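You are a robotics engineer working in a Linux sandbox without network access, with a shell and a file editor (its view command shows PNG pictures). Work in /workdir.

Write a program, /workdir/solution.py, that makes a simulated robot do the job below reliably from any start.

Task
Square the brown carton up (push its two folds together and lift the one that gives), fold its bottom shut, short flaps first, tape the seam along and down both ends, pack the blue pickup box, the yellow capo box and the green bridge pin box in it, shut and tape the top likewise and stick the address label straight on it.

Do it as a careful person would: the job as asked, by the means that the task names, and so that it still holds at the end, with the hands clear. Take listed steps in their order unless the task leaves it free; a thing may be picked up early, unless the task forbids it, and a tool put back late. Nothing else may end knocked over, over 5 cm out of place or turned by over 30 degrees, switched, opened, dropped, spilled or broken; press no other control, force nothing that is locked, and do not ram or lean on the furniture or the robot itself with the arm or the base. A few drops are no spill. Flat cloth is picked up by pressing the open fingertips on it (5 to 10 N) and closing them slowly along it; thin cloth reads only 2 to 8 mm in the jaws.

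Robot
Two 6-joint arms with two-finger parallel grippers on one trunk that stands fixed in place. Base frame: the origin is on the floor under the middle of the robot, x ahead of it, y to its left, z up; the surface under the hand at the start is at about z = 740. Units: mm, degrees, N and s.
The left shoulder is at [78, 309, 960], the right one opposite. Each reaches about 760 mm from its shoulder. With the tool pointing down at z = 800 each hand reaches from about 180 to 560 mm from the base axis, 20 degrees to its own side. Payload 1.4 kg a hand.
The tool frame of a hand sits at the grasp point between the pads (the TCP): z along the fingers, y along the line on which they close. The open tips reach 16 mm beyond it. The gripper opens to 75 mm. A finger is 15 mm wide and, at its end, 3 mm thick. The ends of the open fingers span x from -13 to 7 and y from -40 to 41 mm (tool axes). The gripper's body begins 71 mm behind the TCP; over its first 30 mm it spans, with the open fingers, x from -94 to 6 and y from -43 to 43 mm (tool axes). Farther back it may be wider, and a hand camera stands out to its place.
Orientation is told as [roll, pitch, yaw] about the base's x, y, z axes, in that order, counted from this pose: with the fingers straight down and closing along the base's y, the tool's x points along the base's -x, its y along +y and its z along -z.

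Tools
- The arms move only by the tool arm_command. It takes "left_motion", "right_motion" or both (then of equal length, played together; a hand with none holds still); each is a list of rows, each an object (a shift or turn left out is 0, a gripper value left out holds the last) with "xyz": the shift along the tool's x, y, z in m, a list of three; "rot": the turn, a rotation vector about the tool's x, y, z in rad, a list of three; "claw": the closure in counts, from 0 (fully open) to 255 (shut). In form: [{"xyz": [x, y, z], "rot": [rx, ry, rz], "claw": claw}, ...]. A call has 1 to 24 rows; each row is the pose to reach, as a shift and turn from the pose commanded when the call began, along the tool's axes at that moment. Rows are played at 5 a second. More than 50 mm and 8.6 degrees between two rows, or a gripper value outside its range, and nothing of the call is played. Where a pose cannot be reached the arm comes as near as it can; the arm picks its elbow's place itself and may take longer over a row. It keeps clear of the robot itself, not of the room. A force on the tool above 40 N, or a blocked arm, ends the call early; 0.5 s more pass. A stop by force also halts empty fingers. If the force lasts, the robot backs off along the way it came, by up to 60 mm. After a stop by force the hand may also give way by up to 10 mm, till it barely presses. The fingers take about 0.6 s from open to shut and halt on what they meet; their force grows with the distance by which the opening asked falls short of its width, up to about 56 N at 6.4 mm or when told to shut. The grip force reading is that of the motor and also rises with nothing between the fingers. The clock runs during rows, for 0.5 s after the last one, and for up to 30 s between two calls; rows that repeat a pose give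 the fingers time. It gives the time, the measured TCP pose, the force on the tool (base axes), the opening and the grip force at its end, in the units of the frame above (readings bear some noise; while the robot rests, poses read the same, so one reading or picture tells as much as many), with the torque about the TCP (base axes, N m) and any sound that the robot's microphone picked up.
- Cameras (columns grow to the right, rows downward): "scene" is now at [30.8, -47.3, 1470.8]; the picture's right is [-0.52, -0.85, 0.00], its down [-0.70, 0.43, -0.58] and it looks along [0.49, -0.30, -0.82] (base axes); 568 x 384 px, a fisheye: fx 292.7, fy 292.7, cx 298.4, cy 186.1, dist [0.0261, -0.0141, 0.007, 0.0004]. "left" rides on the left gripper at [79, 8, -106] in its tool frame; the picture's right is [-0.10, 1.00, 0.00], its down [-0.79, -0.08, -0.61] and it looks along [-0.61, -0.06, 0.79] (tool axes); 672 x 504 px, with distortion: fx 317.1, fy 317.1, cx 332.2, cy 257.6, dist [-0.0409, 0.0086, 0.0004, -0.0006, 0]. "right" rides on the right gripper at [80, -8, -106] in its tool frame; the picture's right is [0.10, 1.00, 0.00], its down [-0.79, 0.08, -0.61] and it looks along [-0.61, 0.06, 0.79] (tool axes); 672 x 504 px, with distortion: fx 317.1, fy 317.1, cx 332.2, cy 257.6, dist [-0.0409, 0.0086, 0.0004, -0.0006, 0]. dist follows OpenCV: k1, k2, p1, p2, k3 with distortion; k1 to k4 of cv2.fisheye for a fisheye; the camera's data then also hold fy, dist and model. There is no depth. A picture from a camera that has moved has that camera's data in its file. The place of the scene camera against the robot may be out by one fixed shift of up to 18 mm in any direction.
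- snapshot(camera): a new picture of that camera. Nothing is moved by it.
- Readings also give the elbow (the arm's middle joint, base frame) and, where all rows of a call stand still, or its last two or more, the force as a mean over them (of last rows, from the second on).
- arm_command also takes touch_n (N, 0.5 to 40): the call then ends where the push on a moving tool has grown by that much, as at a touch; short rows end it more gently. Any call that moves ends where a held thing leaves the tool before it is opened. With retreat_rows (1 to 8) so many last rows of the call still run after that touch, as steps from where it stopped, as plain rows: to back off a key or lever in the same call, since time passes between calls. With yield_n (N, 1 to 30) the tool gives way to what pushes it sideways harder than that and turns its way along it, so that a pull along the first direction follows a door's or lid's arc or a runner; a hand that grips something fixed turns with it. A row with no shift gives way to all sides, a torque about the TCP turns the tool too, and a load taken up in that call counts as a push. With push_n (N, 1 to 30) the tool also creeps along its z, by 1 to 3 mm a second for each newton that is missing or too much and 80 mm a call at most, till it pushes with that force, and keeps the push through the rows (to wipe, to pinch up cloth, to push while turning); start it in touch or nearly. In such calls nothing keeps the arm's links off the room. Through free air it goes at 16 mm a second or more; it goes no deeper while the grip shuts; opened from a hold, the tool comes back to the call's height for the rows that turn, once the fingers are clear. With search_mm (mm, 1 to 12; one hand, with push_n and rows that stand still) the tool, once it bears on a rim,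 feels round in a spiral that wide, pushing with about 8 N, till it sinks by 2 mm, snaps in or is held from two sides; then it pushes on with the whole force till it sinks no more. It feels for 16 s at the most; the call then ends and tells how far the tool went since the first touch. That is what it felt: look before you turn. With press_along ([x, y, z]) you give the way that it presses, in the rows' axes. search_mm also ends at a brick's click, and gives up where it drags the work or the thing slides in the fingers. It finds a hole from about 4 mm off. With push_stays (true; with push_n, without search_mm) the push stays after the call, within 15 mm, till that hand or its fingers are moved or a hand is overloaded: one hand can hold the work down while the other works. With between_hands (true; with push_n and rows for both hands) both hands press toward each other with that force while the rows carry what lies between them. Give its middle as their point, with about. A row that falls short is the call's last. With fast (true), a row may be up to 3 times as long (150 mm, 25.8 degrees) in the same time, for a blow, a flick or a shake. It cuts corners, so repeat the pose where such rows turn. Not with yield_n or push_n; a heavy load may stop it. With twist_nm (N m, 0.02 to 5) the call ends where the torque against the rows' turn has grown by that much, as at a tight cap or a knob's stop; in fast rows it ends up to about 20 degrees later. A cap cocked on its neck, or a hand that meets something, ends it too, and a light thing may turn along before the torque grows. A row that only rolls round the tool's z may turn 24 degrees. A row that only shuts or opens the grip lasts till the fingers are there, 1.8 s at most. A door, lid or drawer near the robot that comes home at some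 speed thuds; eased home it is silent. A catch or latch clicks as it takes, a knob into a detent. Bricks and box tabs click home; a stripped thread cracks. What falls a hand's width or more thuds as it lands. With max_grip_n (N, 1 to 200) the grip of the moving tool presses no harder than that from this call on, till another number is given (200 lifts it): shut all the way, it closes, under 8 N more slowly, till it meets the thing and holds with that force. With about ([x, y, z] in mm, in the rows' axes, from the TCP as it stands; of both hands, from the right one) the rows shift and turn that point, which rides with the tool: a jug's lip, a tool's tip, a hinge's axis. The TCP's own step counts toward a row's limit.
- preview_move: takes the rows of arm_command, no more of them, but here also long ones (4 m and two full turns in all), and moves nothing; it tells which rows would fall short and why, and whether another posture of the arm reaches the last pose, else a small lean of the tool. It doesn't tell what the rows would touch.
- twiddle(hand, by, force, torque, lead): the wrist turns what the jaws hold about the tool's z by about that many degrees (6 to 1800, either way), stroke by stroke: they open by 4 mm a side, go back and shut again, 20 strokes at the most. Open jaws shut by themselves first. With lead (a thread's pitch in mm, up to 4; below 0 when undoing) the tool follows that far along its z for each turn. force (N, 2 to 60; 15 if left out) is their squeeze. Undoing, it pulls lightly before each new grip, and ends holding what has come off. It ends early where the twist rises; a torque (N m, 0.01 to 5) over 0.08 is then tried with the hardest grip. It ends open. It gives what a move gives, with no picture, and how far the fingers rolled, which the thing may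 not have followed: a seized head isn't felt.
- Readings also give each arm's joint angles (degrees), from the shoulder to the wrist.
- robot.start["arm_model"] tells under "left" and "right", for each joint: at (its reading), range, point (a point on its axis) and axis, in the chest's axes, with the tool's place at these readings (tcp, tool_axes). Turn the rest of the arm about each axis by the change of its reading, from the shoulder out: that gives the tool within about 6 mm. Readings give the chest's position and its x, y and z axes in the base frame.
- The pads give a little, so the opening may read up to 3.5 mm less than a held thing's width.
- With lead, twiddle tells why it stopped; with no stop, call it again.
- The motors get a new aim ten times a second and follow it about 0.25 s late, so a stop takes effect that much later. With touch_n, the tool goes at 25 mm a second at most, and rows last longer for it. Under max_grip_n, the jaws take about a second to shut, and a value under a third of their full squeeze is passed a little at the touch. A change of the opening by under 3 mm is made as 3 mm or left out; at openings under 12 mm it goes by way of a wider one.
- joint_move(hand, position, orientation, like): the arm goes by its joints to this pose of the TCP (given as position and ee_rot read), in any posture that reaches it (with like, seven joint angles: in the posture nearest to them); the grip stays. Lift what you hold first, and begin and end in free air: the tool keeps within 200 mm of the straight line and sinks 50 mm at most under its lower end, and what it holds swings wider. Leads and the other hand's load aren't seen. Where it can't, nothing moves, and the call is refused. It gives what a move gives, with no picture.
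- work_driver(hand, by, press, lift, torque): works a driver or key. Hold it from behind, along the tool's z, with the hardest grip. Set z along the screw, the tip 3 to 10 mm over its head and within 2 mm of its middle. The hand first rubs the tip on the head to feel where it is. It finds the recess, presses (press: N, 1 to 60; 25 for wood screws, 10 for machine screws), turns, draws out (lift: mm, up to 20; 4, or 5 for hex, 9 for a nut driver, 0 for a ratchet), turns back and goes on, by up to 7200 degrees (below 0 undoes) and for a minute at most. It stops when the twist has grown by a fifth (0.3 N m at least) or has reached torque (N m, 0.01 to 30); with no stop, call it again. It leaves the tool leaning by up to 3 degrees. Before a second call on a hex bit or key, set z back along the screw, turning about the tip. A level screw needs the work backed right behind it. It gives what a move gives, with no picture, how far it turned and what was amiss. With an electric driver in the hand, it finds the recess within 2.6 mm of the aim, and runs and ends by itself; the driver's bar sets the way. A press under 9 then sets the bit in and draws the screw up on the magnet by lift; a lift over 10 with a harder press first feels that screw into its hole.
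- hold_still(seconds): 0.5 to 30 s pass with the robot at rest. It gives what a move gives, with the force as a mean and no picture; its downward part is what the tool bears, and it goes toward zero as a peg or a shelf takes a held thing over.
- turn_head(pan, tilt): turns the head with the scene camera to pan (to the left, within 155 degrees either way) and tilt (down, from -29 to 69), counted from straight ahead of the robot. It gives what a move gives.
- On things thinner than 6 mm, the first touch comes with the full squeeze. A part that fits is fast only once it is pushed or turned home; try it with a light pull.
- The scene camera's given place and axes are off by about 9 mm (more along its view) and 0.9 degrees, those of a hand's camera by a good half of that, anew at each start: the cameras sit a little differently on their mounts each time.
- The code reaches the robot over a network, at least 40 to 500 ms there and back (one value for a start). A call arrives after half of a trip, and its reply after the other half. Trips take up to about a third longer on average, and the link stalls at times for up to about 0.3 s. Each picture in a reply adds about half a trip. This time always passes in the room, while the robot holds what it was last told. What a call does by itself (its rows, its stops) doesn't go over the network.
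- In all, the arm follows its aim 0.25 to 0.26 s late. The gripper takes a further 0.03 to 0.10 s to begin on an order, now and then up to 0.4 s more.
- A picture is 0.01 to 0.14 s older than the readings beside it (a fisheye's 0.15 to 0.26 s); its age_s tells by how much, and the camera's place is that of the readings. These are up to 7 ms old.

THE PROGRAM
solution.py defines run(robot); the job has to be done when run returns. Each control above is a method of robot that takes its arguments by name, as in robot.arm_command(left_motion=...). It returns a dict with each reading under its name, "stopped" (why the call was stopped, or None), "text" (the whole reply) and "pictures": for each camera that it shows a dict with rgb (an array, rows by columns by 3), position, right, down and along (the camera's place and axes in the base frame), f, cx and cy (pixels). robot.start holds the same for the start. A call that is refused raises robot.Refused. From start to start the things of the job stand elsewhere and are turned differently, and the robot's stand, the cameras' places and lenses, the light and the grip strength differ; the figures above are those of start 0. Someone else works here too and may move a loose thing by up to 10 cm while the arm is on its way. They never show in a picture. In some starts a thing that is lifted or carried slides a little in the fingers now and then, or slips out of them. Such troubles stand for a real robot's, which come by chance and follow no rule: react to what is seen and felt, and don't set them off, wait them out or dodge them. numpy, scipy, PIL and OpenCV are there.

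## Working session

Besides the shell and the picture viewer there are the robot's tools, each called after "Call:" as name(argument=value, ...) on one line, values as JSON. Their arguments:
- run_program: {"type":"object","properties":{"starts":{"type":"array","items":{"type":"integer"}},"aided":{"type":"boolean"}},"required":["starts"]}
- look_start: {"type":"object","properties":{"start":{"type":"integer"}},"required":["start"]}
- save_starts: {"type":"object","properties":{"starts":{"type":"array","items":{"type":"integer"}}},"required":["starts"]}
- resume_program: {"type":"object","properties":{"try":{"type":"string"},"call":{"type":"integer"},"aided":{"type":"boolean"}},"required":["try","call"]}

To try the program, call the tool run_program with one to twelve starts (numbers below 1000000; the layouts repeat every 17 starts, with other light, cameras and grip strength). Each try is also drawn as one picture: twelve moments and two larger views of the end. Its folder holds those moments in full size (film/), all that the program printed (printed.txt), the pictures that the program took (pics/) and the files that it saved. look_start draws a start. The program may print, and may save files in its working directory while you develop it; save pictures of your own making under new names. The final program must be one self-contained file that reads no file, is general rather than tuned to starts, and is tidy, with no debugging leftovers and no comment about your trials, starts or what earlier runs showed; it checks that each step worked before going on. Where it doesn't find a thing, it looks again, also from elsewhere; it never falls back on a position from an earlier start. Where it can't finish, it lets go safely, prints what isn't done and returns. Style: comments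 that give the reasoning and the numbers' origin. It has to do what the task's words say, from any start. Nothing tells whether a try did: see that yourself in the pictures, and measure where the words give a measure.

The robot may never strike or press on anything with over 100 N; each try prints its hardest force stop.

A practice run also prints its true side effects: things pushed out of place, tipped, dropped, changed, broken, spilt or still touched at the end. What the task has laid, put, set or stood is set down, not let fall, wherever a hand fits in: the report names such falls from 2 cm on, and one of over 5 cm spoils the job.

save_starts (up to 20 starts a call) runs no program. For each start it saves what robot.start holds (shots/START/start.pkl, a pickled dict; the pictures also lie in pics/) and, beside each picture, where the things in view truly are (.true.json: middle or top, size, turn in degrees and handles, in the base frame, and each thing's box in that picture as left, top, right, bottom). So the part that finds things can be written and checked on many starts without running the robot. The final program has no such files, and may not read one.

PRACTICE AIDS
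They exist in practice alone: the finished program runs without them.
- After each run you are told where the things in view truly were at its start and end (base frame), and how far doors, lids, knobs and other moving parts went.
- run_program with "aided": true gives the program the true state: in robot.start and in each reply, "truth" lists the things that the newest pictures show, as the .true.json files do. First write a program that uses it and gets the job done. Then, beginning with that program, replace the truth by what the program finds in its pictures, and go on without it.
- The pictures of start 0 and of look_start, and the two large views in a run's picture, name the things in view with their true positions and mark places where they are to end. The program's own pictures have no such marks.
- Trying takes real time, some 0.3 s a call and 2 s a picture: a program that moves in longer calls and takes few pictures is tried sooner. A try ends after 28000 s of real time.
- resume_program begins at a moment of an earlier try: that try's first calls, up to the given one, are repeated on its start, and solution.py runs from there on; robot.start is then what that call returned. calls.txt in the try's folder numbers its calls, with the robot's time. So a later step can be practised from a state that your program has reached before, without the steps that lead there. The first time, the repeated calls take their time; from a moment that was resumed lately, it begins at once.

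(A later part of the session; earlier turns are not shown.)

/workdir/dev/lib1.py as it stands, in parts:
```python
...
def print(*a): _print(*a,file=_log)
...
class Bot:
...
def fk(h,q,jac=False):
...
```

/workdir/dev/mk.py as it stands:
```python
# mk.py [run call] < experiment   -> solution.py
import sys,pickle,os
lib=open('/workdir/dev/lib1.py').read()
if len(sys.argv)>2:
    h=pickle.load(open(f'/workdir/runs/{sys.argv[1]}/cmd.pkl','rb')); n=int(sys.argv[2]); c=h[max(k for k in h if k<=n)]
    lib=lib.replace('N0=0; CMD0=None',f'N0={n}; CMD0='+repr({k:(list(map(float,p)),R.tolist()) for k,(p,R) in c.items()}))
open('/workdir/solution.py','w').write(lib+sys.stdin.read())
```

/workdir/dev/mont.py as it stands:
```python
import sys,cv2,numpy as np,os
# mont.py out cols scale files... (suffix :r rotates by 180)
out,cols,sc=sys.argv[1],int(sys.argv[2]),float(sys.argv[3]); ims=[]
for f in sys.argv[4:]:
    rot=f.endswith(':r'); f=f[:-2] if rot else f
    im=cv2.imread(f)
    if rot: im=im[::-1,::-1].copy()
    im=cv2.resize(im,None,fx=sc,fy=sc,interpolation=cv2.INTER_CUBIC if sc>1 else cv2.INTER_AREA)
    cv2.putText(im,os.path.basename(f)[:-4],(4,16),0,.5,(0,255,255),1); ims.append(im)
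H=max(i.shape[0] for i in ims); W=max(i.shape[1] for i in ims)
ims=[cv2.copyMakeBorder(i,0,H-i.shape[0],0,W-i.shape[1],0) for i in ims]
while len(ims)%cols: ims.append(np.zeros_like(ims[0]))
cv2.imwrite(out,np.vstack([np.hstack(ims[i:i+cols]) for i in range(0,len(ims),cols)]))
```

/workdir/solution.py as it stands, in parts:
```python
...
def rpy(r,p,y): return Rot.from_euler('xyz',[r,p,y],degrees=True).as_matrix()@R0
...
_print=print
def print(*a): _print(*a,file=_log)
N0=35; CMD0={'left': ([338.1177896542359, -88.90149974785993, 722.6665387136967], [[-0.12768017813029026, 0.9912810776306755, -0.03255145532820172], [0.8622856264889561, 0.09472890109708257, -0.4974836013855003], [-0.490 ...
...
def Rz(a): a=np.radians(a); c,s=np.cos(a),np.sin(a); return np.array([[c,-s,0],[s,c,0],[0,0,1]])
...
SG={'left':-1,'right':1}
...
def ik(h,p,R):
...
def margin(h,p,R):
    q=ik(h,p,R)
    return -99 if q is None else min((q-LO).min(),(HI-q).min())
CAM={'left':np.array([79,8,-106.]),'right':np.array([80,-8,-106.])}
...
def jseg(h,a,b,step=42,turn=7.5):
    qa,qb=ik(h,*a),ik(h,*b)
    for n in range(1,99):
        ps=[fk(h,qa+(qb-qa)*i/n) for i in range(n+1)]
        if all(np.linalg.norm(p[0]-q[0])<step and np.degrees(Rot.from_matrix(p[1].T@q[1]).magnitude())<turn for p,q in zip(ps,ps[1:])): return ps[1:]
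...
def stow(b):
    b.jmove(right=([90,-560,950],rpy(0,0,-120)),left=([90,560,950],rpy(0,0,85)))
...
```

View /workdir/tmp/m.png

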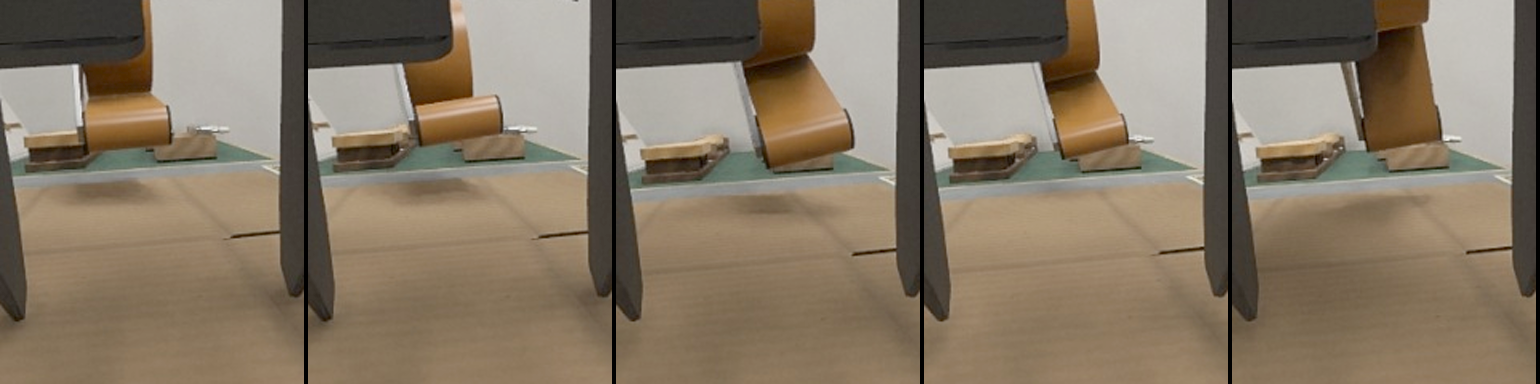

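```bash
cd /workdir
cat shots/11/pics/000_left.json; echo; cat > tmp/camerr.py <<'E'
import json,glob,numpy as np,cv2,sys
from scipy.optimize import least_squares
from scipy.spatial.transform import Rotation as Rot
np.set_printoptions(precision=1,suppress=True)
def fit(f,free=False):
    c=json.load(open(f+'.json')); T=json.load(open(f+'.true.json'))['things']
    R=np.array([c['right'],c['down'],c['along']]).T; p=np.array(c['position']); K=np.array([[c['f'],0,c['cx']],[0,c['fy'],c['cy']],[0,0,1]]); D=np.array(c['dist'])
    obs=[]
    for t in T:
        if 'box' in t and 'size' in t and 'centre' in t and len(t['size'])==3:
            s=np.array(t['size'])/2; C=np.array([[a,b,d] for a in(-1,1) for b in(-1,1) for d in(-1,1)])*s
            C=C@Rot.from_euler('z',t['yaw'],degrees=True).as_matrix().T+t['centre']
            obs.append((C,np.array(t['box'],float),t['name']))
    def res(x):
        Rc=R@Rot.from_rotvec(np.radians(x[:3])).as_matrix(); o=[]
        for C,b,n in obs:
            uv=cv2.projectPoints((C-p-x[3:])@Rc,np.zeros(3),np.zeros(3),K,D)[0][:,0]
            o+=list(np.r_[uv.min(0),uv.max(0)]-b)
        return np.r_[o,x[3:]/10]
    if len(obs)<3: return None
    r=least_squares(res,np.zeros(6),loss='cauchy',f_scale=1.5)
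    return r.x,np.median(abs(r.fun[:-3])),len(obs)
if __name__=='__main__':
  for s in range(17):
    o=[]
    for cam in('left','right'):
        f=glob.glob(f'shots/{s}/pics/000_{cam}.json')[0][:-5]; r=fit(f)
        o+=[r and (r[0],round(r[1],1),r[2])]
    print(s,*o)
E
python tmp/camerr.py | sed 's/array//g; s/np.float64//g'
```

```text
{"position": [199.8, 447.5, 1062.3], "right": [0.0954, 0.9954, 0.0011], "down": [0.7934, -0.0767, 0.6038], "along": [0.6012, -0.0568, -0.7972], "f": 317.1, "cx": 332.2, "cy": 257.6, "fy": 317.1, "dist": [-0.0409, 0.0086, 0.0004, -0.0006, 0], "model": "radial", "age_s": 0.089}
0 (([-2.1,  1.1,  2.3, -8.5,  2.9,  2.3]), (0.8), 9) (([-1.1,  2.1, -5.8, -5.1, -1.6, 12.1]), (0.7), 7)
1 (([ 1.5,  1.1, -1.7, 10.4,  2.4, -0.4]), (0.9), 11) (([-0.8,  0.3,  1.1,  2.8, -5.5,  5.5]), (0.6), 4)
2 (([ -3.2,  -0.2,  -0.6, -12. ,  -9.8,  -1.5]), (0.5), 10) (([-1.4, -1.1,  3.3, -4.1,  7.5, -6.2]), (1.3), 7)
3 (([-2.8, -2.9,  2.5,  3.4, -1.8,  3.1]), (0.6), 7) (([ -1.4,   4. ,   1.8,   1.4, -17.4,  -4.4]), (0.6), 6)
4 (([ 4.8,  1.5, -2.5,  1. ,  2.9,  4.7]), (0.7), 9) (([-0.4, -1.5,  1.2,  1.4,  2.1, -4.4]), (1.2), 8)
5 (([ 2.8,  0.1, -3.3,  7. ,  4.1,  2.9]), (0.7), 9) (([-1.2, -5.4, -3.1, -7.8, 16.4, 21.4]), (1.6), 7)
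6 (([-1.4,  2.8, -1.9, -9.9,  0.4, -1.7]), (0.7), 11) (([ 1.3, -3. , -0.9,  7.4,  1.6,  9.8]), (0.4), 3)
7 (([-2.3, -0.5, -3.2, -5.6, -4.5,  4.6]), (0.5), 10) (([ 0.5,  0.5,  1.3, -0.9, -0.4,  2. ]), (1.5), 10)
8 (([ 0.5, -0.8,  2.4,  4. ,  1.6,  3.3]), (1.7), 9) (([  1.1,   2.5,  -0.2,  10.1, -10.6,   3.8]), (0.6), 4)
9 (([ 1.1,  1.7,  3.1,  4.9, -2.5,  3.7]), (0.6), 7) (([-1.1, -0.9, -0.1,  4.8,  3.9,  2.2]), (0.6), 4)
10 (([ -3. ,   0.3,   5.5, -20.6,  14.6,   6.3]), (1.2), 10) (([ 2.7, -0.9, -4.3,  7.5,  3.2,  9.8]), (1.2), 6)
11 (([ 0.8, -1.9,  0.5,  6.9, -0.7, 10. ]), (1.4), 13) (([ 0.3, -1. , -1.7, -2.9, -6.3, -2.7]), (0.7), 4)
12 (([-1. ,  2.3, -0.1,  4.7,  1.4, -0.8]), (0.6), 10) (([ 1. ,  0.5, -1.3,  0.9, -0.8, 29.4]), (1.0), 7)
13 (([ 2.8, -2.4, -1. ,  1.4,  0.2,  8.4]), (0.6), 9) (([ 1.8, -0.1,  0.6, -1.8, -3.9,  5.9]), (0.3), 4)
14 (([-1.3,  1.2,  0.8, -4.7, -0.9,  2.3]), (1.1), 9) (([ 0.9, -0.6,  2.6, -2.3,  0.5,  9.8]), (0.4), 4)
15 (([ 1.1,  1. , -2.6, -2.3, -7. , 13.4]), (0.8), 12) (([ 1.9, -2.3,  1.2,  2.1,  3.1, -0.5]), (1.5), 9)
16 (([ 0. , -0.7,  1.7,  3. , -4.3,  3.4]), (1.9), 13) (([  2.7,   5.9,   0.2,  20.6, -63. , -33.5]), (5.0), 6)
```

```bash
cd /workdir; python dev/mk.py <<'E'
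def poses(h,n,seed):
    rng=np.random.default_rng(seed); sg=-SG[h]; out=[]
    while len(out)<n:
        R=Rz(rng.uniform(-80,80)-sg*25)@rpy(rng.uniform(-40,40),rng.uniform(-45,35),0)
        p=np.array([rng.uniform(220,430),sg*rng.uniform(-40,420),rng.uniform(900,1060)])
        if margin(h,p,R)<12: continue
        c=p+R@CAM[h]; d=R@[-.35,0,.94]
        if d[2]>-.45 or c[2]<930: continue
        hit=c+d*(740-c[2])/d[2]
        if not(330<hit[0]<650 and abs(hit[1])<520): continue
        W=p-120*R[:,2]-90*R[:,0]
        if W[0]>470 or min(W[0],c[0])<170: continue
        out.append((p,R))
    o=[out.pop(0)]
    while out:
        i=np.argmin([np.abs(ik(h,*q)-ik(h,*o[-1])).max() for q in out]); o.append(out.pop(i))
    return o
def run(robot):
    b=Bot(robot); data=[]
    b.turn_head(pan=-25,tilt=55); stow(b)
    def grab(cam):
        r=b.snapshot(camera=cam); data.append((cam,b.n,r['pictures'][cam],{k:v for k,v in b.last.items() if k not in('pictures','truth')},r['truth']))
    for pan,tilt in((-25,55),(15,55),(-50,50),(0,40)):
        b.last=b.turn_head(pan=pan,tilt=tilt); b.last=b.hold_still(seconds=.5); grab('scene')
    for h in('left','right'):
        home=b.cmd[h]; up=([260,-SG[h]*420,1020],rpy(0,0,-SG[h]*30))
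        b.jmove(**{h:up})
        for p in poses(h,22,1):
            b.jmove(**{h:p}); b.last=b.hold_still(seconds=.5); grab(h)
        b.jmove(**{h:up}); b.jmove(**{h:home})
    for d in data: d[2]['rgb']=cv2.imencode('.png',d[2]['rgb'])[1]
    pickle.dump(data,open('data.pkl','wb'))
E
python - <<'E'
exec(open('/workdir/solution.py').read().replace("print(*a,file=_log)","print(*a)"))
for h in('left','right'):
    P=poses(h,22,1); Q=np.array([ik(h,*p) for p in P]); print(Q.min(0),Q.max(0))
    up=([260,-SG[h]*420,1020],rpy(0,0,-SG[h]*30))
    path=[]
    for a,c in zip([up]+P,P+[up]): path+=jseg(h,a,c)
    X=np.array([p for p,R in path]); print(len(path),X.min(0),X.max(0))
E
```

```text
[-25.4 -16.2  64.8  28.2  59.2 -76.8] [ 62.3  36.2 132.6  71.2 130.7  56.8]
114 [260.  -32.3 903.4] [ 427.4  420.  1053.9]
[-17.1 -23.7  60.3  18.3  49.6 -98.3] [ 66.4  44.7 130.4  73.1 128.4  69. ]
172 [ 225.  -420.   903.7] [ 441.4   34.9 1054.3]
```

Call:
run_program(starts=[11,10,3], aided=true)

```text
start 11: the program ran to its end; ended at 191 s after 152 calls; force stops 0; side effects: none; picture: runs/029_start11/film.png
truly, at the start (base frame, mm): brown carton middle [386.0, -157.0, 742.0], turned -86.0 degrees; blue pickup box middle [261.0, 81.0, 758.0], turned 111.0 degrees; brown carton inside top [342.0, -160.0, 818.0], turned -86.0 degrees; yellow capo box middle [411.0, 72.0, 754.0], turned 136.0 degrees; green bridge pin box middle [453.0, 190.0, 753.0], turned 128.0 degrees; address label middle [584.0, 97.0, 815.0], turned -85.0 degrees; knurled brass nut middle [256.0, 400.0, 756.0], turned -90.0 degrees; chrome dome knob middle [310.0, 410.0, 749.0], turned -90.0 degrees; knurled brass nut middle [256.0, 350.0, 756.0], turned -90.0 degrees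; new potentiometer middle [363.0, 417.0, 758.0], turned -90.0 degrees; chrome dome knob middle [310.0, 350.0, 749.0], turned -90.0 degrees; nut rail middle [256.0, 350.0, 747.0], turned -90.0 degrees; brown carton left bottom flap middle [299.0, -128.0, 748.0], turned to 0.0 degrees (shut 90.0, open 0.0); brown carton front bottom flap middle [298.0, -163.0, 742.0], turned to 0.0 degrees (shut 90.0, open 0.0); new potentiometer middle [363.0, 349.0, 758.0], turned -90.0 degrees; knurled brass nut middle [256.0, 300.0, 756.0], turned -90.0 degrees
truly, at the end (base frame, mm): blue pickup box middle [261.0, 81.0, 758.0], turned 111.0 degrees; brown carton inside top [342.0, -160.0, 818.0], turned -86.0 degrees; yellow capo box middle [411.0, 72.0, 754.0], turned 136.0 degrees; green bridge pin box middle [453.0, 190.0, 753.0], turned 128.0 degrees; address label middle [584.0, 97.0, 815.0], turned -85.0 degrees; bass side tuner middle [281.0, -700.0, 766.0], turned -90.0 degrees; chrome dome knob middle [310.0, 410.0, 749.0], turned -90.0 degrees; nut rail middle [256.0, 350.0, 747.0], turned -90.0 degrees; bass side tuner middle [281.0, -755.0, 766.0], turned -90.0 degrees; treble side tuner middle [355.0, -700.0, 766.0], turned -90.0 degrees; chrome dome knob middle [310.0, 350.0, 749.0], turned -90.0 degrees; new potentiometer middle [363.0, 417.0, 758.0], turned -90.0 degrees; tuner block middle [318.0, -757.0, 756.0], turned -90.0 degrees; bass side tuner middle [281.0, -810.0, 766.0], turned -90.0 degrees; treble side tuner middle [355.0, -755.0, 766.0], turned -90.0 degrees; brown carton back bottom flap middle [307.0, -313.0, 751.0], turned to 0.0 degrees (shut 90.0, open 0.0)
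truly, parts that move: brown carton left bottom flap turns from 90 (shut) to 0 (open) degrees: 0 at the start, 0 to 0 on the way, 0 at the end; brown carton front bottom flap turns from 90 (shut) to 0 (open) degrees: 0 at the start, 0 to 0 on the way, 0 at the end; brown carton back bottom flap turns from 90 (shut) to 0 (open) degrees: 0 at the start, 0 to 0 on the way, 0 at the end; brown carton left wall turns from 90 (shut) to 0 (open) degrees: 2 at the start, 2 to 2 on the way, 2 at the end; brown carton left top flap turns from 90 (shut) to 0 (open) degrees: 0 at the start, 0 to 0 on the way, 0 at the end; brown carton front top flap turns from 90 (shut) to 0 (open) degrees: 0 at the start, 0 to 0 on the way, 0 at the end; brown carton back wall turns from 90 (shut) to 0 (open) degrees: 178 at the start, 178 to 178 on the way, 178 at the end; brown carton back top flap turns from 90 (shut) to 0 (open) degrees: 0 at the start, 0 to 0 on the way, 0 at the end

start 10: the program ran to its end; ended at 233 s after 152 calls; force stops 0; side effects: none; picture: runs/029_start10/film.png
truly, at the start (base frame, mm): brown carton middle [533.0, -158.0, 742.0], turned -113.0 degrees; blue pickup box middle [406.0, 75.0, 758.0], turned -62.0 degrees; brown carton inside top [492.0, -140.0, 818.0], turned -113.0 degrees; yellow capo box middle [536.0, 53.0, 754.0], turned 124.0 degrees; green bridge pin box middle [639.0, 43.0, 753.0], turned 71.0 degrees; address label middle [728.0, 29.0, 815.0], turned -95.0 degrees; brown carton back bottom flap middle [393.0, -261.0, 751.0], turned to 0.0 degrees (shut 90.0, open 0.0); knurled brass nut middle [406.0, 300.0, 756.0], turned -90.0 degrees; brown carton back wall middle [475.0, -296.0, 751.0], turned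 to 178.0 degrees (shut 90.0, open 0.0); brown carton front bottom flap middle [451.0, -123.0, 742.0], turned to 0.0 degrees (shut 90.0, open 0.0); chrome dome knob middle [460.0, 310.0, 749.0], turned -90.0 degrees; knurled brass nut middle [406.0, 250.0, 756.0], turned -90.0 degrees; brown carton left bottom flap middle [469.0, -92.0, 748.0], turned to 0.0 degrees (shut 90.0, open 0.0); nut rail middle [406.0, 250.0, 747.0], turned -90.0 degrees; new potentiometer middle [513.0, 317.0, 758.0], turned -90.0 degrees; chrome dome knob middle [460.0, 250.0, 749.0], turned -90.0 degrees
truly, at the end (base frame, mm): blue pickup box middle [406.0, 75.0, 758.0], turned -62.0 degrees; brown carton inside top [492.0, -140.0, 818.0], turned -113.0 degrees; yellow capo box middle [536.0, 53.0, 754.0], turned 124.0 degrees; green bridge pin box middle [639.0, 43.0, 753.0], turned 71.0 degrees; address label middle [728.0, 29.0, 815.0], turned -95.0 degrees
truly, parts that move: brown carton back bottom flap turns from 90 (shut) to 0 (open) degrees: 0 at the start, 0 to 0 on the way, 0 at the end; brown carton back wall turns from 90 (shut) to 0 (open) degrees: 178 at the start, 178 to 178 on the way, 178 at the end; brown carton front bottom flap turns from 90 (shut) to 0 (open) degrees: 0 at the start, 0 to 0 on the way, 0 at the end; brown carton left bottom flap turns from 90 (shut) to 0 (open) degrees: 0 at the start, 0 to 0 on the way, 0 at the end; brown carton left wall turns from 90 (shut) to 0 (open) degrees: 2 at the start, 2 to 2 on the way, 2 at the end; brown carton right bottom flap turns from 90 (shut) to 0 (open) degrees: -0 at the start, -0 to -0 on the way, -0 at the end; brown carton left top flap turns from 90 (shut) to 0 (open) degrees: 0 at the start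, 0 to 0 on the way, 0 at the end; brown carton front top flap turns from 90 (shut) to 0 (open) degrees: 0 at the start, 0 to 0 on the way, 0 at the end

start 3: the program ran to its end; ended at 170 s after 152 calls; force stops 0; side effects: none; picture: runs/029_start3/film.png
truly, at the start (base frame, mm): brown carton middle [345.0, -100.0, 742.0], turned -76.0 degrees; blue pickup box middle [238.0, 213.0, 758.0], turned -95.0 degrees; brown carton inside top [302.0, -110.0, 818.0], turned -76.0 degrees; yellow capo box middle [369.0, 104.0, 754.0], turned -88.0 degrees; green bridge pin box middle [474.0, 131.0, 753.0], turned 139.0 degrees; address label middle [580.0, 146.0, 815.0], turned -96.0 degrees; brown carton left wall middle [337.0, -65.0, 748.0], turned to 2.0 degrees (shut 90.0, open 0.0); brown carton left bottom flap middle [254.0, -86.0, 748.0], turned to 0.0 degrees (shut 90.0, open 0.0); brown carton front bottom flap middle [259.0, -121.0, 742.0], turned to 0.0 degrees (shut 90.0, open 0.0); brown carton left top flap middle [419.0, -45.0, 748.0], turned to 0.0 degrees (shut 90.0, open 0.0); brown carton front top flap middle [431.0, -78.0, 742.0], turned to 0.0 degrees (shut 90.0, open 0.0); brown carton back wall middle [381.0, -245.0, 751.0], turned to 178.0 degrees (shut 90.0, open 0.0); brown carton back bottom flap middle [295.0, -266.0, 751.0], turned to 0.0 degrees (shut 90.0, open 0.0); brown carton back top flap middle [467.0, -224.0, 751.0], turned to 0.0 degrees (shut 90.0, open 0.0); new potentiometer middle [313.0, 331.0, 758.0], turned -90.0 degrees; cream coil cover middle [372.0, 330.0, 749.0], turned -90.0 degrees
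truly, at the end (base frame, mm): blue pickup box middle [238.0, 213.0, 758.0], turned -95.0 degrees; brown carton inside top [302.0, -110.0, 818.0], turned -76.0 degrees; yellow capo box middle [369.0, 104.0, 754.0], turned -88.0 degrees; green bridge pin box middle [474.0, 131.0, 753.0], turned 139.0 degrees; address label middle [580.0, 146.0, 815.0], turned -96.0 degrees; bass side tuner middle [231.0, -650.0, 766.0], turned -90.0 degrees; knurled brass nut middle [206.0, 450.0, 756.0], turned -90.0 degrees; bass side tuner middle [231.0, -705.0, 766.0], turned -90.0 degrees; treble side tuner middle [305.0, -650.0, 766.0], turned -90.0 degrees; chrome dome knob middle [260.0, 460.0, 749.0], turned -90.0 degrees; nut rail middle [206.0, 400.0, 747.0], turned -90.0 degrees; bass side tuner middle [231.0, -760.0, 766.0], turned -90.0 degrees; tuner block middle [268.0, -707.0, 756.0], turned -90.0 degrees; treble side tuner middle [305.0, -705.0, 766.0], turned -90.0 degrees; chrome dome knob middle [260.0, 400.0, 749.0], turned -90.0 degrees; new potentiometer middle [313.0, 467.0, 758.0], turned -90.0 degrees
truly, parts that move: brown carton left wall turns from 90 (shut) to 0 (open) degrees: 2 at the start, 2 to 2 on the way, 2 at the end; brown carton left bottom flap turns from 90 (shut) to 0 (open) degrees: 0 at the start, 0 to 0 on the way, 0 at the end; brown carton front bottom flap turns from 90 (shut) to 0 (open) degrees: 0 at the start, 0 to 0 on the way, 0 at the end; brown carton left top flap turns from 90 (shut) to 0 (open) degrees: 0 at the start, 0 to 0 on the way, 0 at the end; brown carton front top flap turns from 90 (shut) to 0 (open) degrees: 0 at the start, 0 to 0 on the way, 0 at the end; brown carton back wall turns from 90 (shut) to 0 (open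) degrees: 178 at the start, 178 to 178 on the way, 178 at the end; brown carton back bottom flap turns from 90 (shut) to 0 (open) degrees: 0 at the start, 0 to 0 on the way, 0 at the end; brown carton back top flap turns from 90 (shut) to 0 (open) degrees: 0 at the start, 0 to 0 on the way, 0 at the end
```

```bash
cd /workdir; python dev/mont.py tmp/m.png 6 0.36 $(ls runs/029_start10/pics/*left.png | sed -n '2~2p' | head -9 | sed 's/$/:r/') $(ls runs/029_start10/pics/*right.png | sed -n '2~2p' | head -9| sed 's/$/:r/'); python dev/mont.py tmp/m2.png 2 1 $(ls runs/029_start10/pics/*scene.png | tail -4)
```

```text
(no output)
```

View /workdir/tmp/m.png

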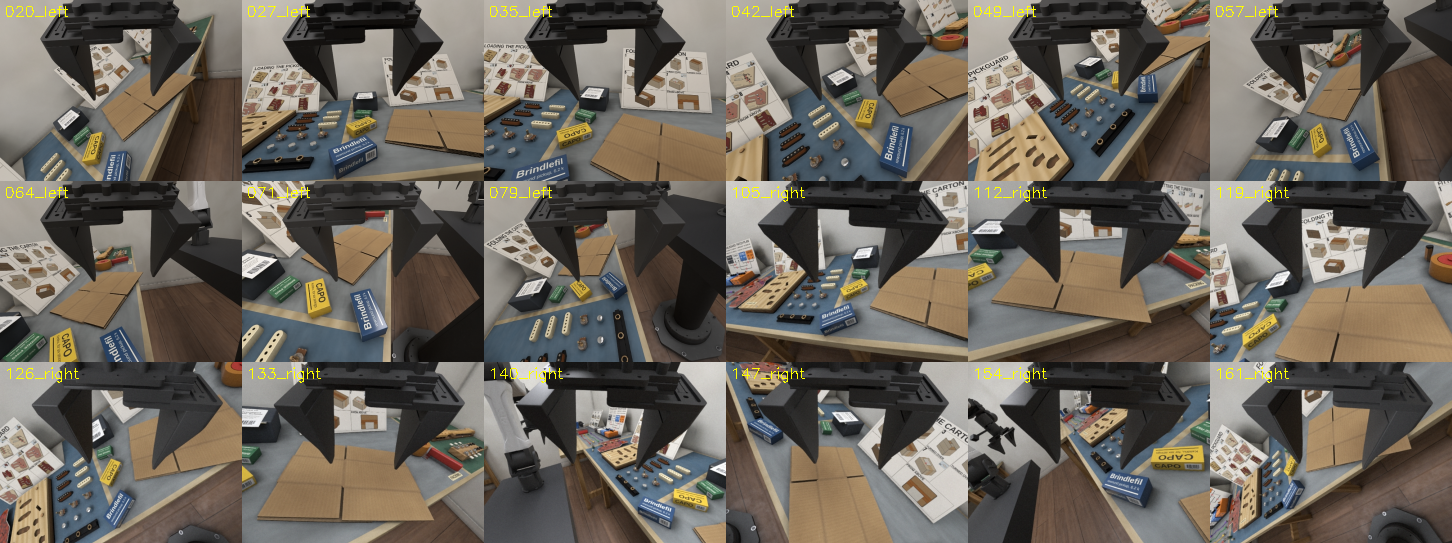

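View /workdir/tmp/m2.png

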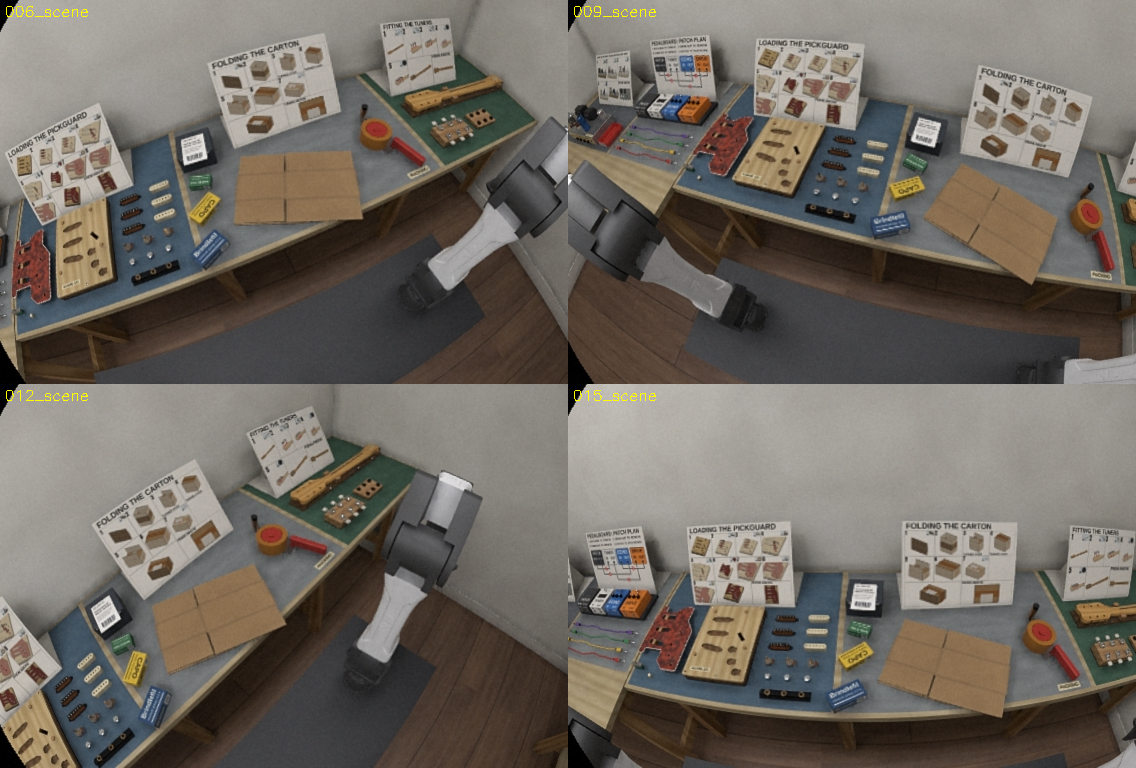

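```bash
cd /workdir; cat > tmp/ba.py <<'E'
import sys,pickle,time
exec(open('/workdir/dev/lib1.py').read().replace("print(*a,file=_log)","print(*a)"))
def gripmask(imgs):
    m=np.full(imgs[0].shape[:2],255,np.uint8)
    g=np.array([cv2.cvtColor(i,cv2.COLOR_RGB2GRAY) for i in imgs]); dark=(np.percentile(g,90,axis=0)<105).astype(np.uint8)
    return 255-255*cv2.dilate(dark,np.ones((9,9),np.uint8))
def rays(c,uv):
    K=np.array([[c['f'],0,c['cx']],[0,c['fy'],c['cy']],[0,0,1]]); uv=np.array(uv,float).reshape(-1,1,2)
    if c['model']=='fisheye': x=cv2.fisheye.undistortPoints(uv,K,np.array(c['dist']))
    else: x=cv2.undistortPoints(uv,K,np.array(c['dist']))
    x=np.c_[x[:,0],np.ones(len(x))]; return x/np.linalg.norm(x,axis=1,keepdims=True)
def campose(c): 
    U,_,V=np.linalg.svd(np.array([c['right'],c['down'],c['along']]).T); return np.array(c['position'],float),U@V
def load(run):
    D=pickle.load(open(f'/workdir/runs/{run}/data.pkl','rb'))
    for d in D: d[2]['rgb']=cv2.imdecode(d[2]['rgb'],1)
    return D
def tracks(D):
    sift=cv2.SIFT_create(2500,contrastThreshold=.02,enable_precise_upscale=True); F=[]
    masks={h:gripmask([d[2]['rgb'] for d in D if d[0]==h]) for h in('left','right')}; masks['scene']=None
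    for cam,n,c,*_ in D:
        g=cv2.cvtColor(c['rgb'],cv2.COLOR_RGB2GRAY); k,de=sift.detectAndCompute(g,masks[cam])
        de=np.sqrt(de/de.sum(1,keepdims=True)); F.append((rays(c,[p.pt for p in k]),de,np.array([p.pt for p in k])))
    par={}
    def find(a):
        while par.setdefault(a,a)!=a: a=par[a]
        return a
    for i in range(len(D)):
        for j in range(i):
            if D[i][0]==D[j][0]=='scene': continue
            S=F[i][1]@F[j][1].T; b=S.argmax(1); s1=S[np.arange(len(S)),b]; back=S.argmax(0); S[np.arange(len(S)),b]=0
            ok=(back[b]==np.arange(len(S)))&((1-s1)<.64*(1-S.max(1))); a=np.nonzero(ok)[0]; b=b[ok]
            if len(a)<15: continue
            x,y=F[i][0][a],F[j][0][b]
            E,inl=cv2.findEssentialMat(x[:,:2]/x[:,2:],y[:,:2]/y[:,2:],np.eye(3),cv2.RANSAC,.999,1.2/317)
            if E is None or inl.sum()<15: continue
            inl=inl[:,0]>0
            (p,R),(q,Q)=campose(D[i][2]),campose(D[j][2]); xw,yw=x@R.T,y@Q.T; t=q-p
            n=np.cross(xw,t); e=abs((n*yw).sum(1))/np.linalg.norm(n,axis=1); inl&=e<.25
            if inl.sum()<15: continue
            for u,v in zip(a[inl],b[inl]): par[find((i,*np.round(F[i][2][u],1)))]=find((j,*np.round(F[j][2][v],1)))
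    T={}
    for a in par: T.setdefault(find(a),[]).append(a)
    T=[t for t in T.values() if len(t)>=3 and len({a[0] for a in t})==len(t)]
    ci=np.array([a[0] for t in T for a in t]); pi=np.array([k for k,t in enumerate(T) for a in t]); uv=np.array([a[1:] for t in T for a in t])
    r=np.zeros((len(ci),3))
    for i in range(len(D)):
        if (ci==i).any(): r[ci==i]=rays(D[i][2],uv[ci==i])
    return ci,pi,r
def skew(v):
    S=np.zeros(v.shape[:-1]+(3,3)); S[...,0,1]=-v[...,2];S[...,0,2]=v[...,1];S[...,1,0]=v[...,2];S[...,1,2]=-v[...,0];S[...,2,0]=-v[...,1];S[...,2,1]=v[...,0]; return S
def adjust(poses,sigma,ci,pi,r,its=(30,20,10,5,3,2,1,1,.7,.7,.7,.7)):
    x=np.zeros(len(sigma)); N=len(poses(x)[0]); M=pi.max()+1
    B=np.stack([np.cross(r,[0,1,0]),np.cross(r,np.cross(r,[0,1,0]))],1); B*=317/np.linalg.norm(B,axis=2,keepdims=True)
    X=None; w=np.ones(len(ci))
    for sc in its:
        P,R=poses(x)
        if X is None:
            d=np.einsum('nij,nj->ni',R[ci],r); A=np.eye(3)-d[:,:,None]*d[:,None]; H=np.zeros((M,3,3)); g=np.zeros((M,3))
            t=np.clip((780-P[ci,2])/np.minimum(d[:,2],-.1),100,900); A=A+.01*np.eye(3)
            np.add.at(H,pi,A); np.add.at(g,pi,np.einsum('nij,nj->ni',A,P[ci]+d*t[:,None])); X=np.linalg.solve(H,g[...,None])[...,0]
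        G=np.zeros((N,6,len(x)))
        for k in range(len(x)):
            y=x.copy(); y[k]+=1e-3; P2,R2=poses(y); G[:,:3,k]=(P2-P)/1e-3; G[:,3:,k]=Rot.from_matrix(R2@R.transpose(0,2,1)).as_rotvec()/1e-3
        G=G.reshape(6*N,-1)
        v=X[pi]-P[ci]; L=np.linalg.norm(v,axis=1); Bw=np.einsum('nab,ncb->nac',B,R[ci]); e=np.einsum('nab,nb->na',Bw,v)/L[:,None]
        JX=(Bw-e[:,:,None]*v[:,None]/L[:,None,None])/L[:,None,None]; JC=np.concatenate([-JX,JX@skew(v)],2)
        err=np.linalg.norm(e,axis=1); w=1/(1+(err/sc)**2)/(sc*.7)**2*(np.einsum('ni,ni->n',np.einsum('nij,nj->ni',R[ci],r),v)>0)
        V=np.tile(np.eye(3)*1e-5,(M,1,1)); gx=np.zeros((M,3)); U=np.zeros((N,6,6)); gc=np.zeros((N,6))
        np.add.at(V,pi,np.einsum('n,nai,naj->nij',w,JX,JX)); np.add.at(gx,pi,np.einsum('n,nai,na->ni',w,JX,e))
        np.add.at(U,ci,np.einsum('n,nai,naj->nij',w,JC,JC)); np.add.at(gc,ci,np.einsum('n,nai,na->ni',w,JC,e))
        W=np.zeros((N,6,M,3)); W[ci,:,pi]=np.einsum('n,nai,naj->nij',w,JC,JX); Vi=np.linalg.inv(V)
        WV=np.einsum('cpi,pij->cpj',W.reshape(6*N,M,3),Vi).reshape(6*N,-1); W=W.reshape(6*N,-1)
        S=-WV@W.T
        for i in range(N): S[6*i:6*i+6,6*i:6*i+6]+=U[i]
        g=gc.ravel()-WV@gx.ravel(); H=G.T@S@G+np.diag(1/sigma**2)
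        dx=-np.linalg.solve(H,G.T@g+x/sigma**2); x=x+dx
        X=X-np.einsum('pij,pj->pi',Vi,gx+(W.T@(G@dx)).reshape(M,3))
    return x,X,err,np.sqrt(np.diag(np.linalg.inv(H)))
if __name__=='__main__':
  for run in sys.argv[1:]:
    D=load(run); t=time.time(); ci,pi,r=tracks(D); print(run,time.time()-t,pi.max(),np.bincount(ci))
    pickle.dump((ci,pi,r),open(f'/workdir/tmp/{run}.trk','wb'))
E
python tmp/ba.py 029_start11 029_start10 029_start3
```

```text
029_start11 85.18648862838745 1714 [263 270 164 261  90 101 196 238 215 226  96 147 207 148 141 152 125 113
 134 138 110 131 159  56 220 258 398 281 126 133 161 175 211 185 117 199
 348 330 262 183 233 172 304 295 189 163 128 137]
029_start10 94.83006262779236 2096 [282 311 204 287 161 179 261 318 317 354 275 242 322 197 198 173 189 192
 140 138 157 159 248  54 293 292 427 354 153 150 338 304 365 219 127 280
 375 340 201 214 213 176 364 275 247 179 106  61]
029_start3 62.587456941604614 1436 [220 245 161 219 128 137 208 176 166 246 143 155 221 171 191 189 130 132
  99 145 160 169 166  67 280 247 261 196 108 120  74 104 156 110  94 120
 188 190 166  85 158 174 171 181 125  75  72  63]
```

```bash
cd /workdir; cat > tmp/fit.py <<'E'
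import sys; sys.path.insert(0,'/workdir/tmp')
from ba import *
def setup(D):
    Q=[];M={}
    for cam,n,c,rd,_ in D:
        if cam=='scene': Q.append(None); continue
        p,R=np.array(rd[cam+'_position']),rpy(*rd[cam+'_ee_rot']); P,C=campose(c)
        M.setdefault(cam,[]).append((R.T@(P-p),R.T@C))
    M={h:(np.mean([m[0] for m in v],0),Rot.from_matrix([m[1] for m in v]).mean().as_matrix()) for h,v in M.items()}
    for i,(cam,n,c,rd,_) in enumerate(D):
        if cam!='scene':
            P,C=campose(c); R=C@M[cam][1].T; Q.insert(i,ik(cam,P-R@M[cam][0],R))
    return Q,M
def rv(a): return Rot.from_rotvec(np.radians(a)).as_matrix()
if __name__=='__main__':
  for run in sys.argv[1:]:
    D=load(run); ci,pi,r=pickle.load(open(f'/workdir/tmp/{run}.trk','rb')); Q,M=setup(D); N=len(D)
    print('q ik - reading',np.mean([Q[i]-np.delete(D[i][3][D[i][0]+'_joint angles'],2) for i in range(N) if Q[i] is not None],0))
    H={'left':0,'right':12}; CP=[campose(d[2]) for d in D]
    cache={}
    def poses(x):
        P=[];R=[]
        for i,d in enumerate(D):
            h=d[0]; e=x[30+6*i:36+6*i]; k=(i,e.tobytes(),x[:30].tobytes())
            if k not in cache:
                if h=='scene': p,C=CP[i]; p=p+C@x[24:27]+e[:3]*3; C=C@rv(x[27:30]+e[3:]*.2)
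                else:
                    o=H[h]; p,T=fk(h,Q[i]+x[o:o+6]+e); p=p+T@(M[h][0]+x[o+6:o+9]); C=T@M[h][1]@rv(x[o+9:o+12])
                cache[k]=p,C
            p,C=cache[k]; P.append(p); R.append(C)
        return np.array(P),np.array(R)
    sig=np.r_[[1,1,1,3,3,3,3,3,3,.4,.4,.4]*2,[10,10,10,.6,.6,.6],[.3,.3,.3,1,1,1]*N]
    x,X,err,sd=adjust(poses,sig,ci,pi,r)
    print(run,'median err',np.median(err),(err<1.5).mean()); np.set_printoptions(precision=2,linewidth=150)
    print(x[:30].reshape(5,6)); print('sd',sd[:30].reshape(5,6)[[0,1,4]])
    E=x[30:].reshape(N,6)
    for h in H: print(h,'dq std',E[[d[0]==h for d in D]].std(0))
    z=X[:,2][(X[:,2]>725)&(X[:,2]<765)]; print(np.histogram(z,np.arange(725,766,2))[0])
    pickle.dump((x,X,Q,poses(x)),open(f'/workdir/tmp/{run}.fit','wb'))
E
time python tmp/fit.py 029_start11 029_start10 029_start3
```

```text
q ik - reading [ 0.   0.  -0.1  0.  -0.   0. ]
029_start11 median err 0.279594205196265 0.8817251622840797
[[  0.48   0.34  -0.22   1.75  -0.36  -1.47]
 [ -1.66  -0.58  -3.45  -0.35  -0.05   0.02]
 [ -0.12  -0.06   0.46   2.06   1.07  -1.22]
 [ -1.9   -3.73   0.06  -0.04   0.08   0.22]
 [ -2.85   4.82 -18.83  -0.41   0.51   0.68]]
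sd [[0.13 0.18 0.31 0.43 0.3  0.45]
 [0.68 1.   0.89 0.24 0.31 0.33]
 [0.97 1.25 1.22 0.15 0.13 0.13]]
left dq std [0.14 0.13 0.1  0.14 0.17 0.14]
right dq std [0.12 0.1  0.1  0.21 0.17 0.07]
[ 1  0  2  2  5 16 24 36 24 32 25 29 28 38 41 41 39 25 12 23]
q ik - reading [ 0.01  0.05 -0.06  0.05 -0.01  0.01]
029_start10 median err 0.2966647398085949 0.8697747787222855
[[ 3.41  0.1  -1.14 -3.42  1.7  -3.73]
 [ 6.38  2.4  -5.44  0.01 -0.05 -0.05]
 [-2.06  0.1  -0.3   3.04  1.7  -2.24]
 [-7.15 -0.67  0.86  0.57  0.14  0.12]
 [-7.66 -4.93 -2.93 -0.48  0.94  2.58]]
sd [[0.13 0.18 0.29 0.42 0.3  0.44]
 [0.68 1.02 0.9  0.24 0.3  0.33]
 [0.93 1.22 1.23 0.15 0.13 0.13]]
left dq std [0.19 0.31 0.17 0.23 0.3  0.19]
right dq std [0.11 0.12 0.17 0.2  0.2  0.13]
[ 3  5  3  6  4 14 23 43 59 62 48 37 32 53 53 59 43 59 41 27]
q ik - reading [-0.03 -0.04  0.06 -0.02  0.01 -0.03]
029_start3 median err 0.2810910363819978 0.8950013224014811
[[ 0.96  0.08 -0.21 -3.53  1.29 -3.2 ]
 [-5.28 -3.65 -1.64  0.09  0.2   0.38]
 [-1.28 -0.22  0.53 -2.79 -2.17 -1.52]
 [ 0.78 -3.45 -7.05 -0.42 -0.35 -0.14]
 [11.48  4.12  1.21 -0.48  0.82  0.67]]
sd [[0.14 0.19 0.32 0.44 0.31 0.45]
 [0.69 0.99 0.9  0.24 0.31 0.33]
 [0.99 1.33 1.31 0.16 0.14 0.14]]
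left dq std [0.15 0.17 0.08 0.12 0.2  0.18]
right dq std [0.14 0.14 0.11 0.21 0.37 0.14]
[ 1  1  5  4 17 14 34 20 39 29 23 26 21 19 22 36 25 23 18 36]
real	0m7.699s
user	0m11.767s
sys	0m0.140s
```

```bash
cd /workdir; cat > tmp/fit2.py <<'E'
import sys; sys.path.insert(0,'/workdir/tmp')
from fit import *
from scipy.optimize import least_squares
def proj(c,v):
    K=np.array([[c['f'],0,c['cx']],[0,c['fy'],c['cy']],[0,0,1]])
    if c['model']=='fisheye': return cv2.fisheye.projectPoints(v[None],np.zeros(3),np.zeros(3),K,np.array(c['dist']))[0][0]
    return cv2.projectPoints(v,np.zeros(3),np.zeros(3),K,np.array(c['dist']))[0][:,0]
def world(D,P,R):
    obs=[]
    for i,d in enumerate(D):
        for t in d[4]:
            if 'box' in t and t['name'] in('blue pickup box','yellow capo box','green bridge pin box','label feeder','nut rail','tuner block','address label'):
                s=np.array(t['size'])/2; C=np.array([[a,b,e] for a in(-1,1) for b in(-1,1) for e in(-1,1)])*s
                obs.append((i,C@Rz(t['yaw']).T+t['centre'],np.array(t['box'],float)))
    o=np.array([400,-100,760])
    def res(x):
        out=[]
        for i,C,b in obs:
            uv=proj(D[i][2],(((C-o)@rv(x[:3]).T)*(1+x[6]/100)+o+x[3:6]-P[i])@R[i]); out+=list(np.r_[uv.min(0)+x[7],uv.max(0)+x[8]]-b)
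        return np.array(out)
    r=least_squares(res,np.zeros(9),loss='cauchy',f_scale=.7); print('world rot,shift,scale%',r.x,'med',np.median(abs(r.fun)),len(obs))
if __name__=='__main__':
 for run in sys.argv[1:]:
  for base in (1e-3,8):
    D=load(run); ci,pi,r=pickle.load(open(f'/workdir/tmp/{run}.trk','rb')); Q,M=setup(D); N=len(D)
    H={'left':0,'right':18}; CP=[campose(d[2]) for d in D]; cache={}; n0=42
    def poses(x):
        P=[];R=[]
        for i,d in enumerate(D):
            h=d[0]; e=x[n0+6*i:n0+6+6*i]; k=(i,e.tobytes(),x[:n0].tobytes())
            if k not in cache:
                if h=='scene': p,C=CP[i]; p=p+C@x[36:39]+e[:3]*3; C=C@rv(x[39:42]+e[3:]*.2)
                else:
                    o=H[h]; p,T=fk(h,Q[i]+x[o:o+6]+e); B=rv(x[o+15:o+18]); a=np.array([60,-300*SG[h],960]); p=a+B@(p-a)+x[o+12:o+15]; T=B@T
                    p=p+T@(M[h][0]+x[o+6:o+9]); C=T@M[h][1]@rv(x[o+9:o+12])
                cache[k]=p,C
            p,C=cache[k]; P.append(p); R.append(C)
        return np.array(P),np.array(R)
    sig=np.r_[[2,2,2,3,3,3,3,3,3,.4,.4,.4,base,base,base,base/8,base/8,1e-3]*2,[10,10,10,.6,.6,.6],[.15,.15,.15,.3,.3,.3]*N]
    x,X,err,sd=adjust(poses,sig,ci,pi,r)
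    np.set_printoptions(precision=2,linewidth=150); print(run,'base',base,'median err',np.median(err),'cost',(x[n0:]**2/sig[n0:]**2).sum())
    print(x[:n0].reshape(-1,6)[[0,3,6] if base<1 else [0,2,3,5,6]]); world(D,*poses(x))
E
time python tmp/fit2.py 029_start11 029_start10 029_start3
```

```text
029_start11 base 0.001 median err 0.27992867182556674 cost 115.36037975373355
[[  0.43   0.3   -0.35   1.81  -0.35  -1.54]
 [ -0.12  -0.18   0.27   2.25   1.23  -1.26]
 [ -2.55   5.51 -19.28  -0.23   0.5    0.69]]
world rot,shift,scale% [0. 0. 0. 0. 0. 0. 0. 0. 0.] med nan 0
029_start11 base 8 median err 0.28028107773089866 cost 61.17158096531397
[[ -0.15   0.24   0.18   1.57  -0.64  -1.6 ]
 [  3.62  -3.42   2.25   0.14  -0.63   0.  ]
 [  0.29  -0.44   0.44   2.22   1.09  -1.27]
 [  8.06  -1.49   2.14  -0.21  -0.17   0.  ]
 [ -2.05   2.83 -18.51   0.03   0.21   0.37]]
world rot,shift,scale% [0. 0. 0. 0. 0. 0. 0. 0. 0.] med nan 0
029_start10 base 0.001 median err 0.30359819729840704 cost 268.0684490440967
[[ 3.36  0.36 -0.94 -3.89  1.38 -3.74]
 [-2.11  0.32 -0.39  3.18  1.77 -2.31]
 [-7.9  -5.72 -1.17 -0.64  1.04  2.5 ]]
world rot,shift,scale% [0. 0. 0. 0. 0. 0. 0. 0. 0.] med nan 0
029_start10 base 8 median err 0.2959907592642395 cost 65.11719635467395
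[[  0.37   0.36  -0.11  -4.39   1.12  -4.  ]
 [-20.16  -7.3    4.2   -0.01  -0.74  -0.  ]
 [  0.47  -0.28  -0.36   3.45   1.84  -2.44]
 [  8.56  -0.4    0.94  -0.02   0.1    0.  ]
 [ -6.61  -2.93  -5.33  -0.49  -0.55   0.5 ]]
world rot,shift,scale% [0. 0. 0. 0. 0. 0. 0. 0. 0.] med nan 0
029_start3 base 0.001 median err 0.2855266690764744 cost 117.31600864783049
[[ 0.96  0.38 -0.09 -3.63  0.96 -3.15]
 [-1.36  0.06  0.6  -2.72 -2.45 -1.58]
 [11.32  4.01  2.78 -0.69  0.94  0.6 ]]
world rot,shift,scale% [0. 0. 0. 0. 0. 0. 0. 0. 0.] med nan 0
029_start3 base 8 median err 0.27990312798590455 cost 59.45716250956929
[[  0.18   0.1    0.01  -3.59   0.88  -3.25]
 [-11.81  -3.18   4.76   0.04  -0.41  -0.  ]
 [ -0.81   0.01   0.86  -2.77  -2.7   -1.58]
 [ -3.93  -0.29   6.57  -0.29  -0.74  -0.  ]
 [ 12.06   3.92  -6.65  -0.54   0.65   0.05]]
world rot,shift,scale% [0. 0. 0. 0. 0. 0. 0. 0. 0.] med nan 0
real	0m19.259s
user	0m27.265s
sys	0m0.197s
```

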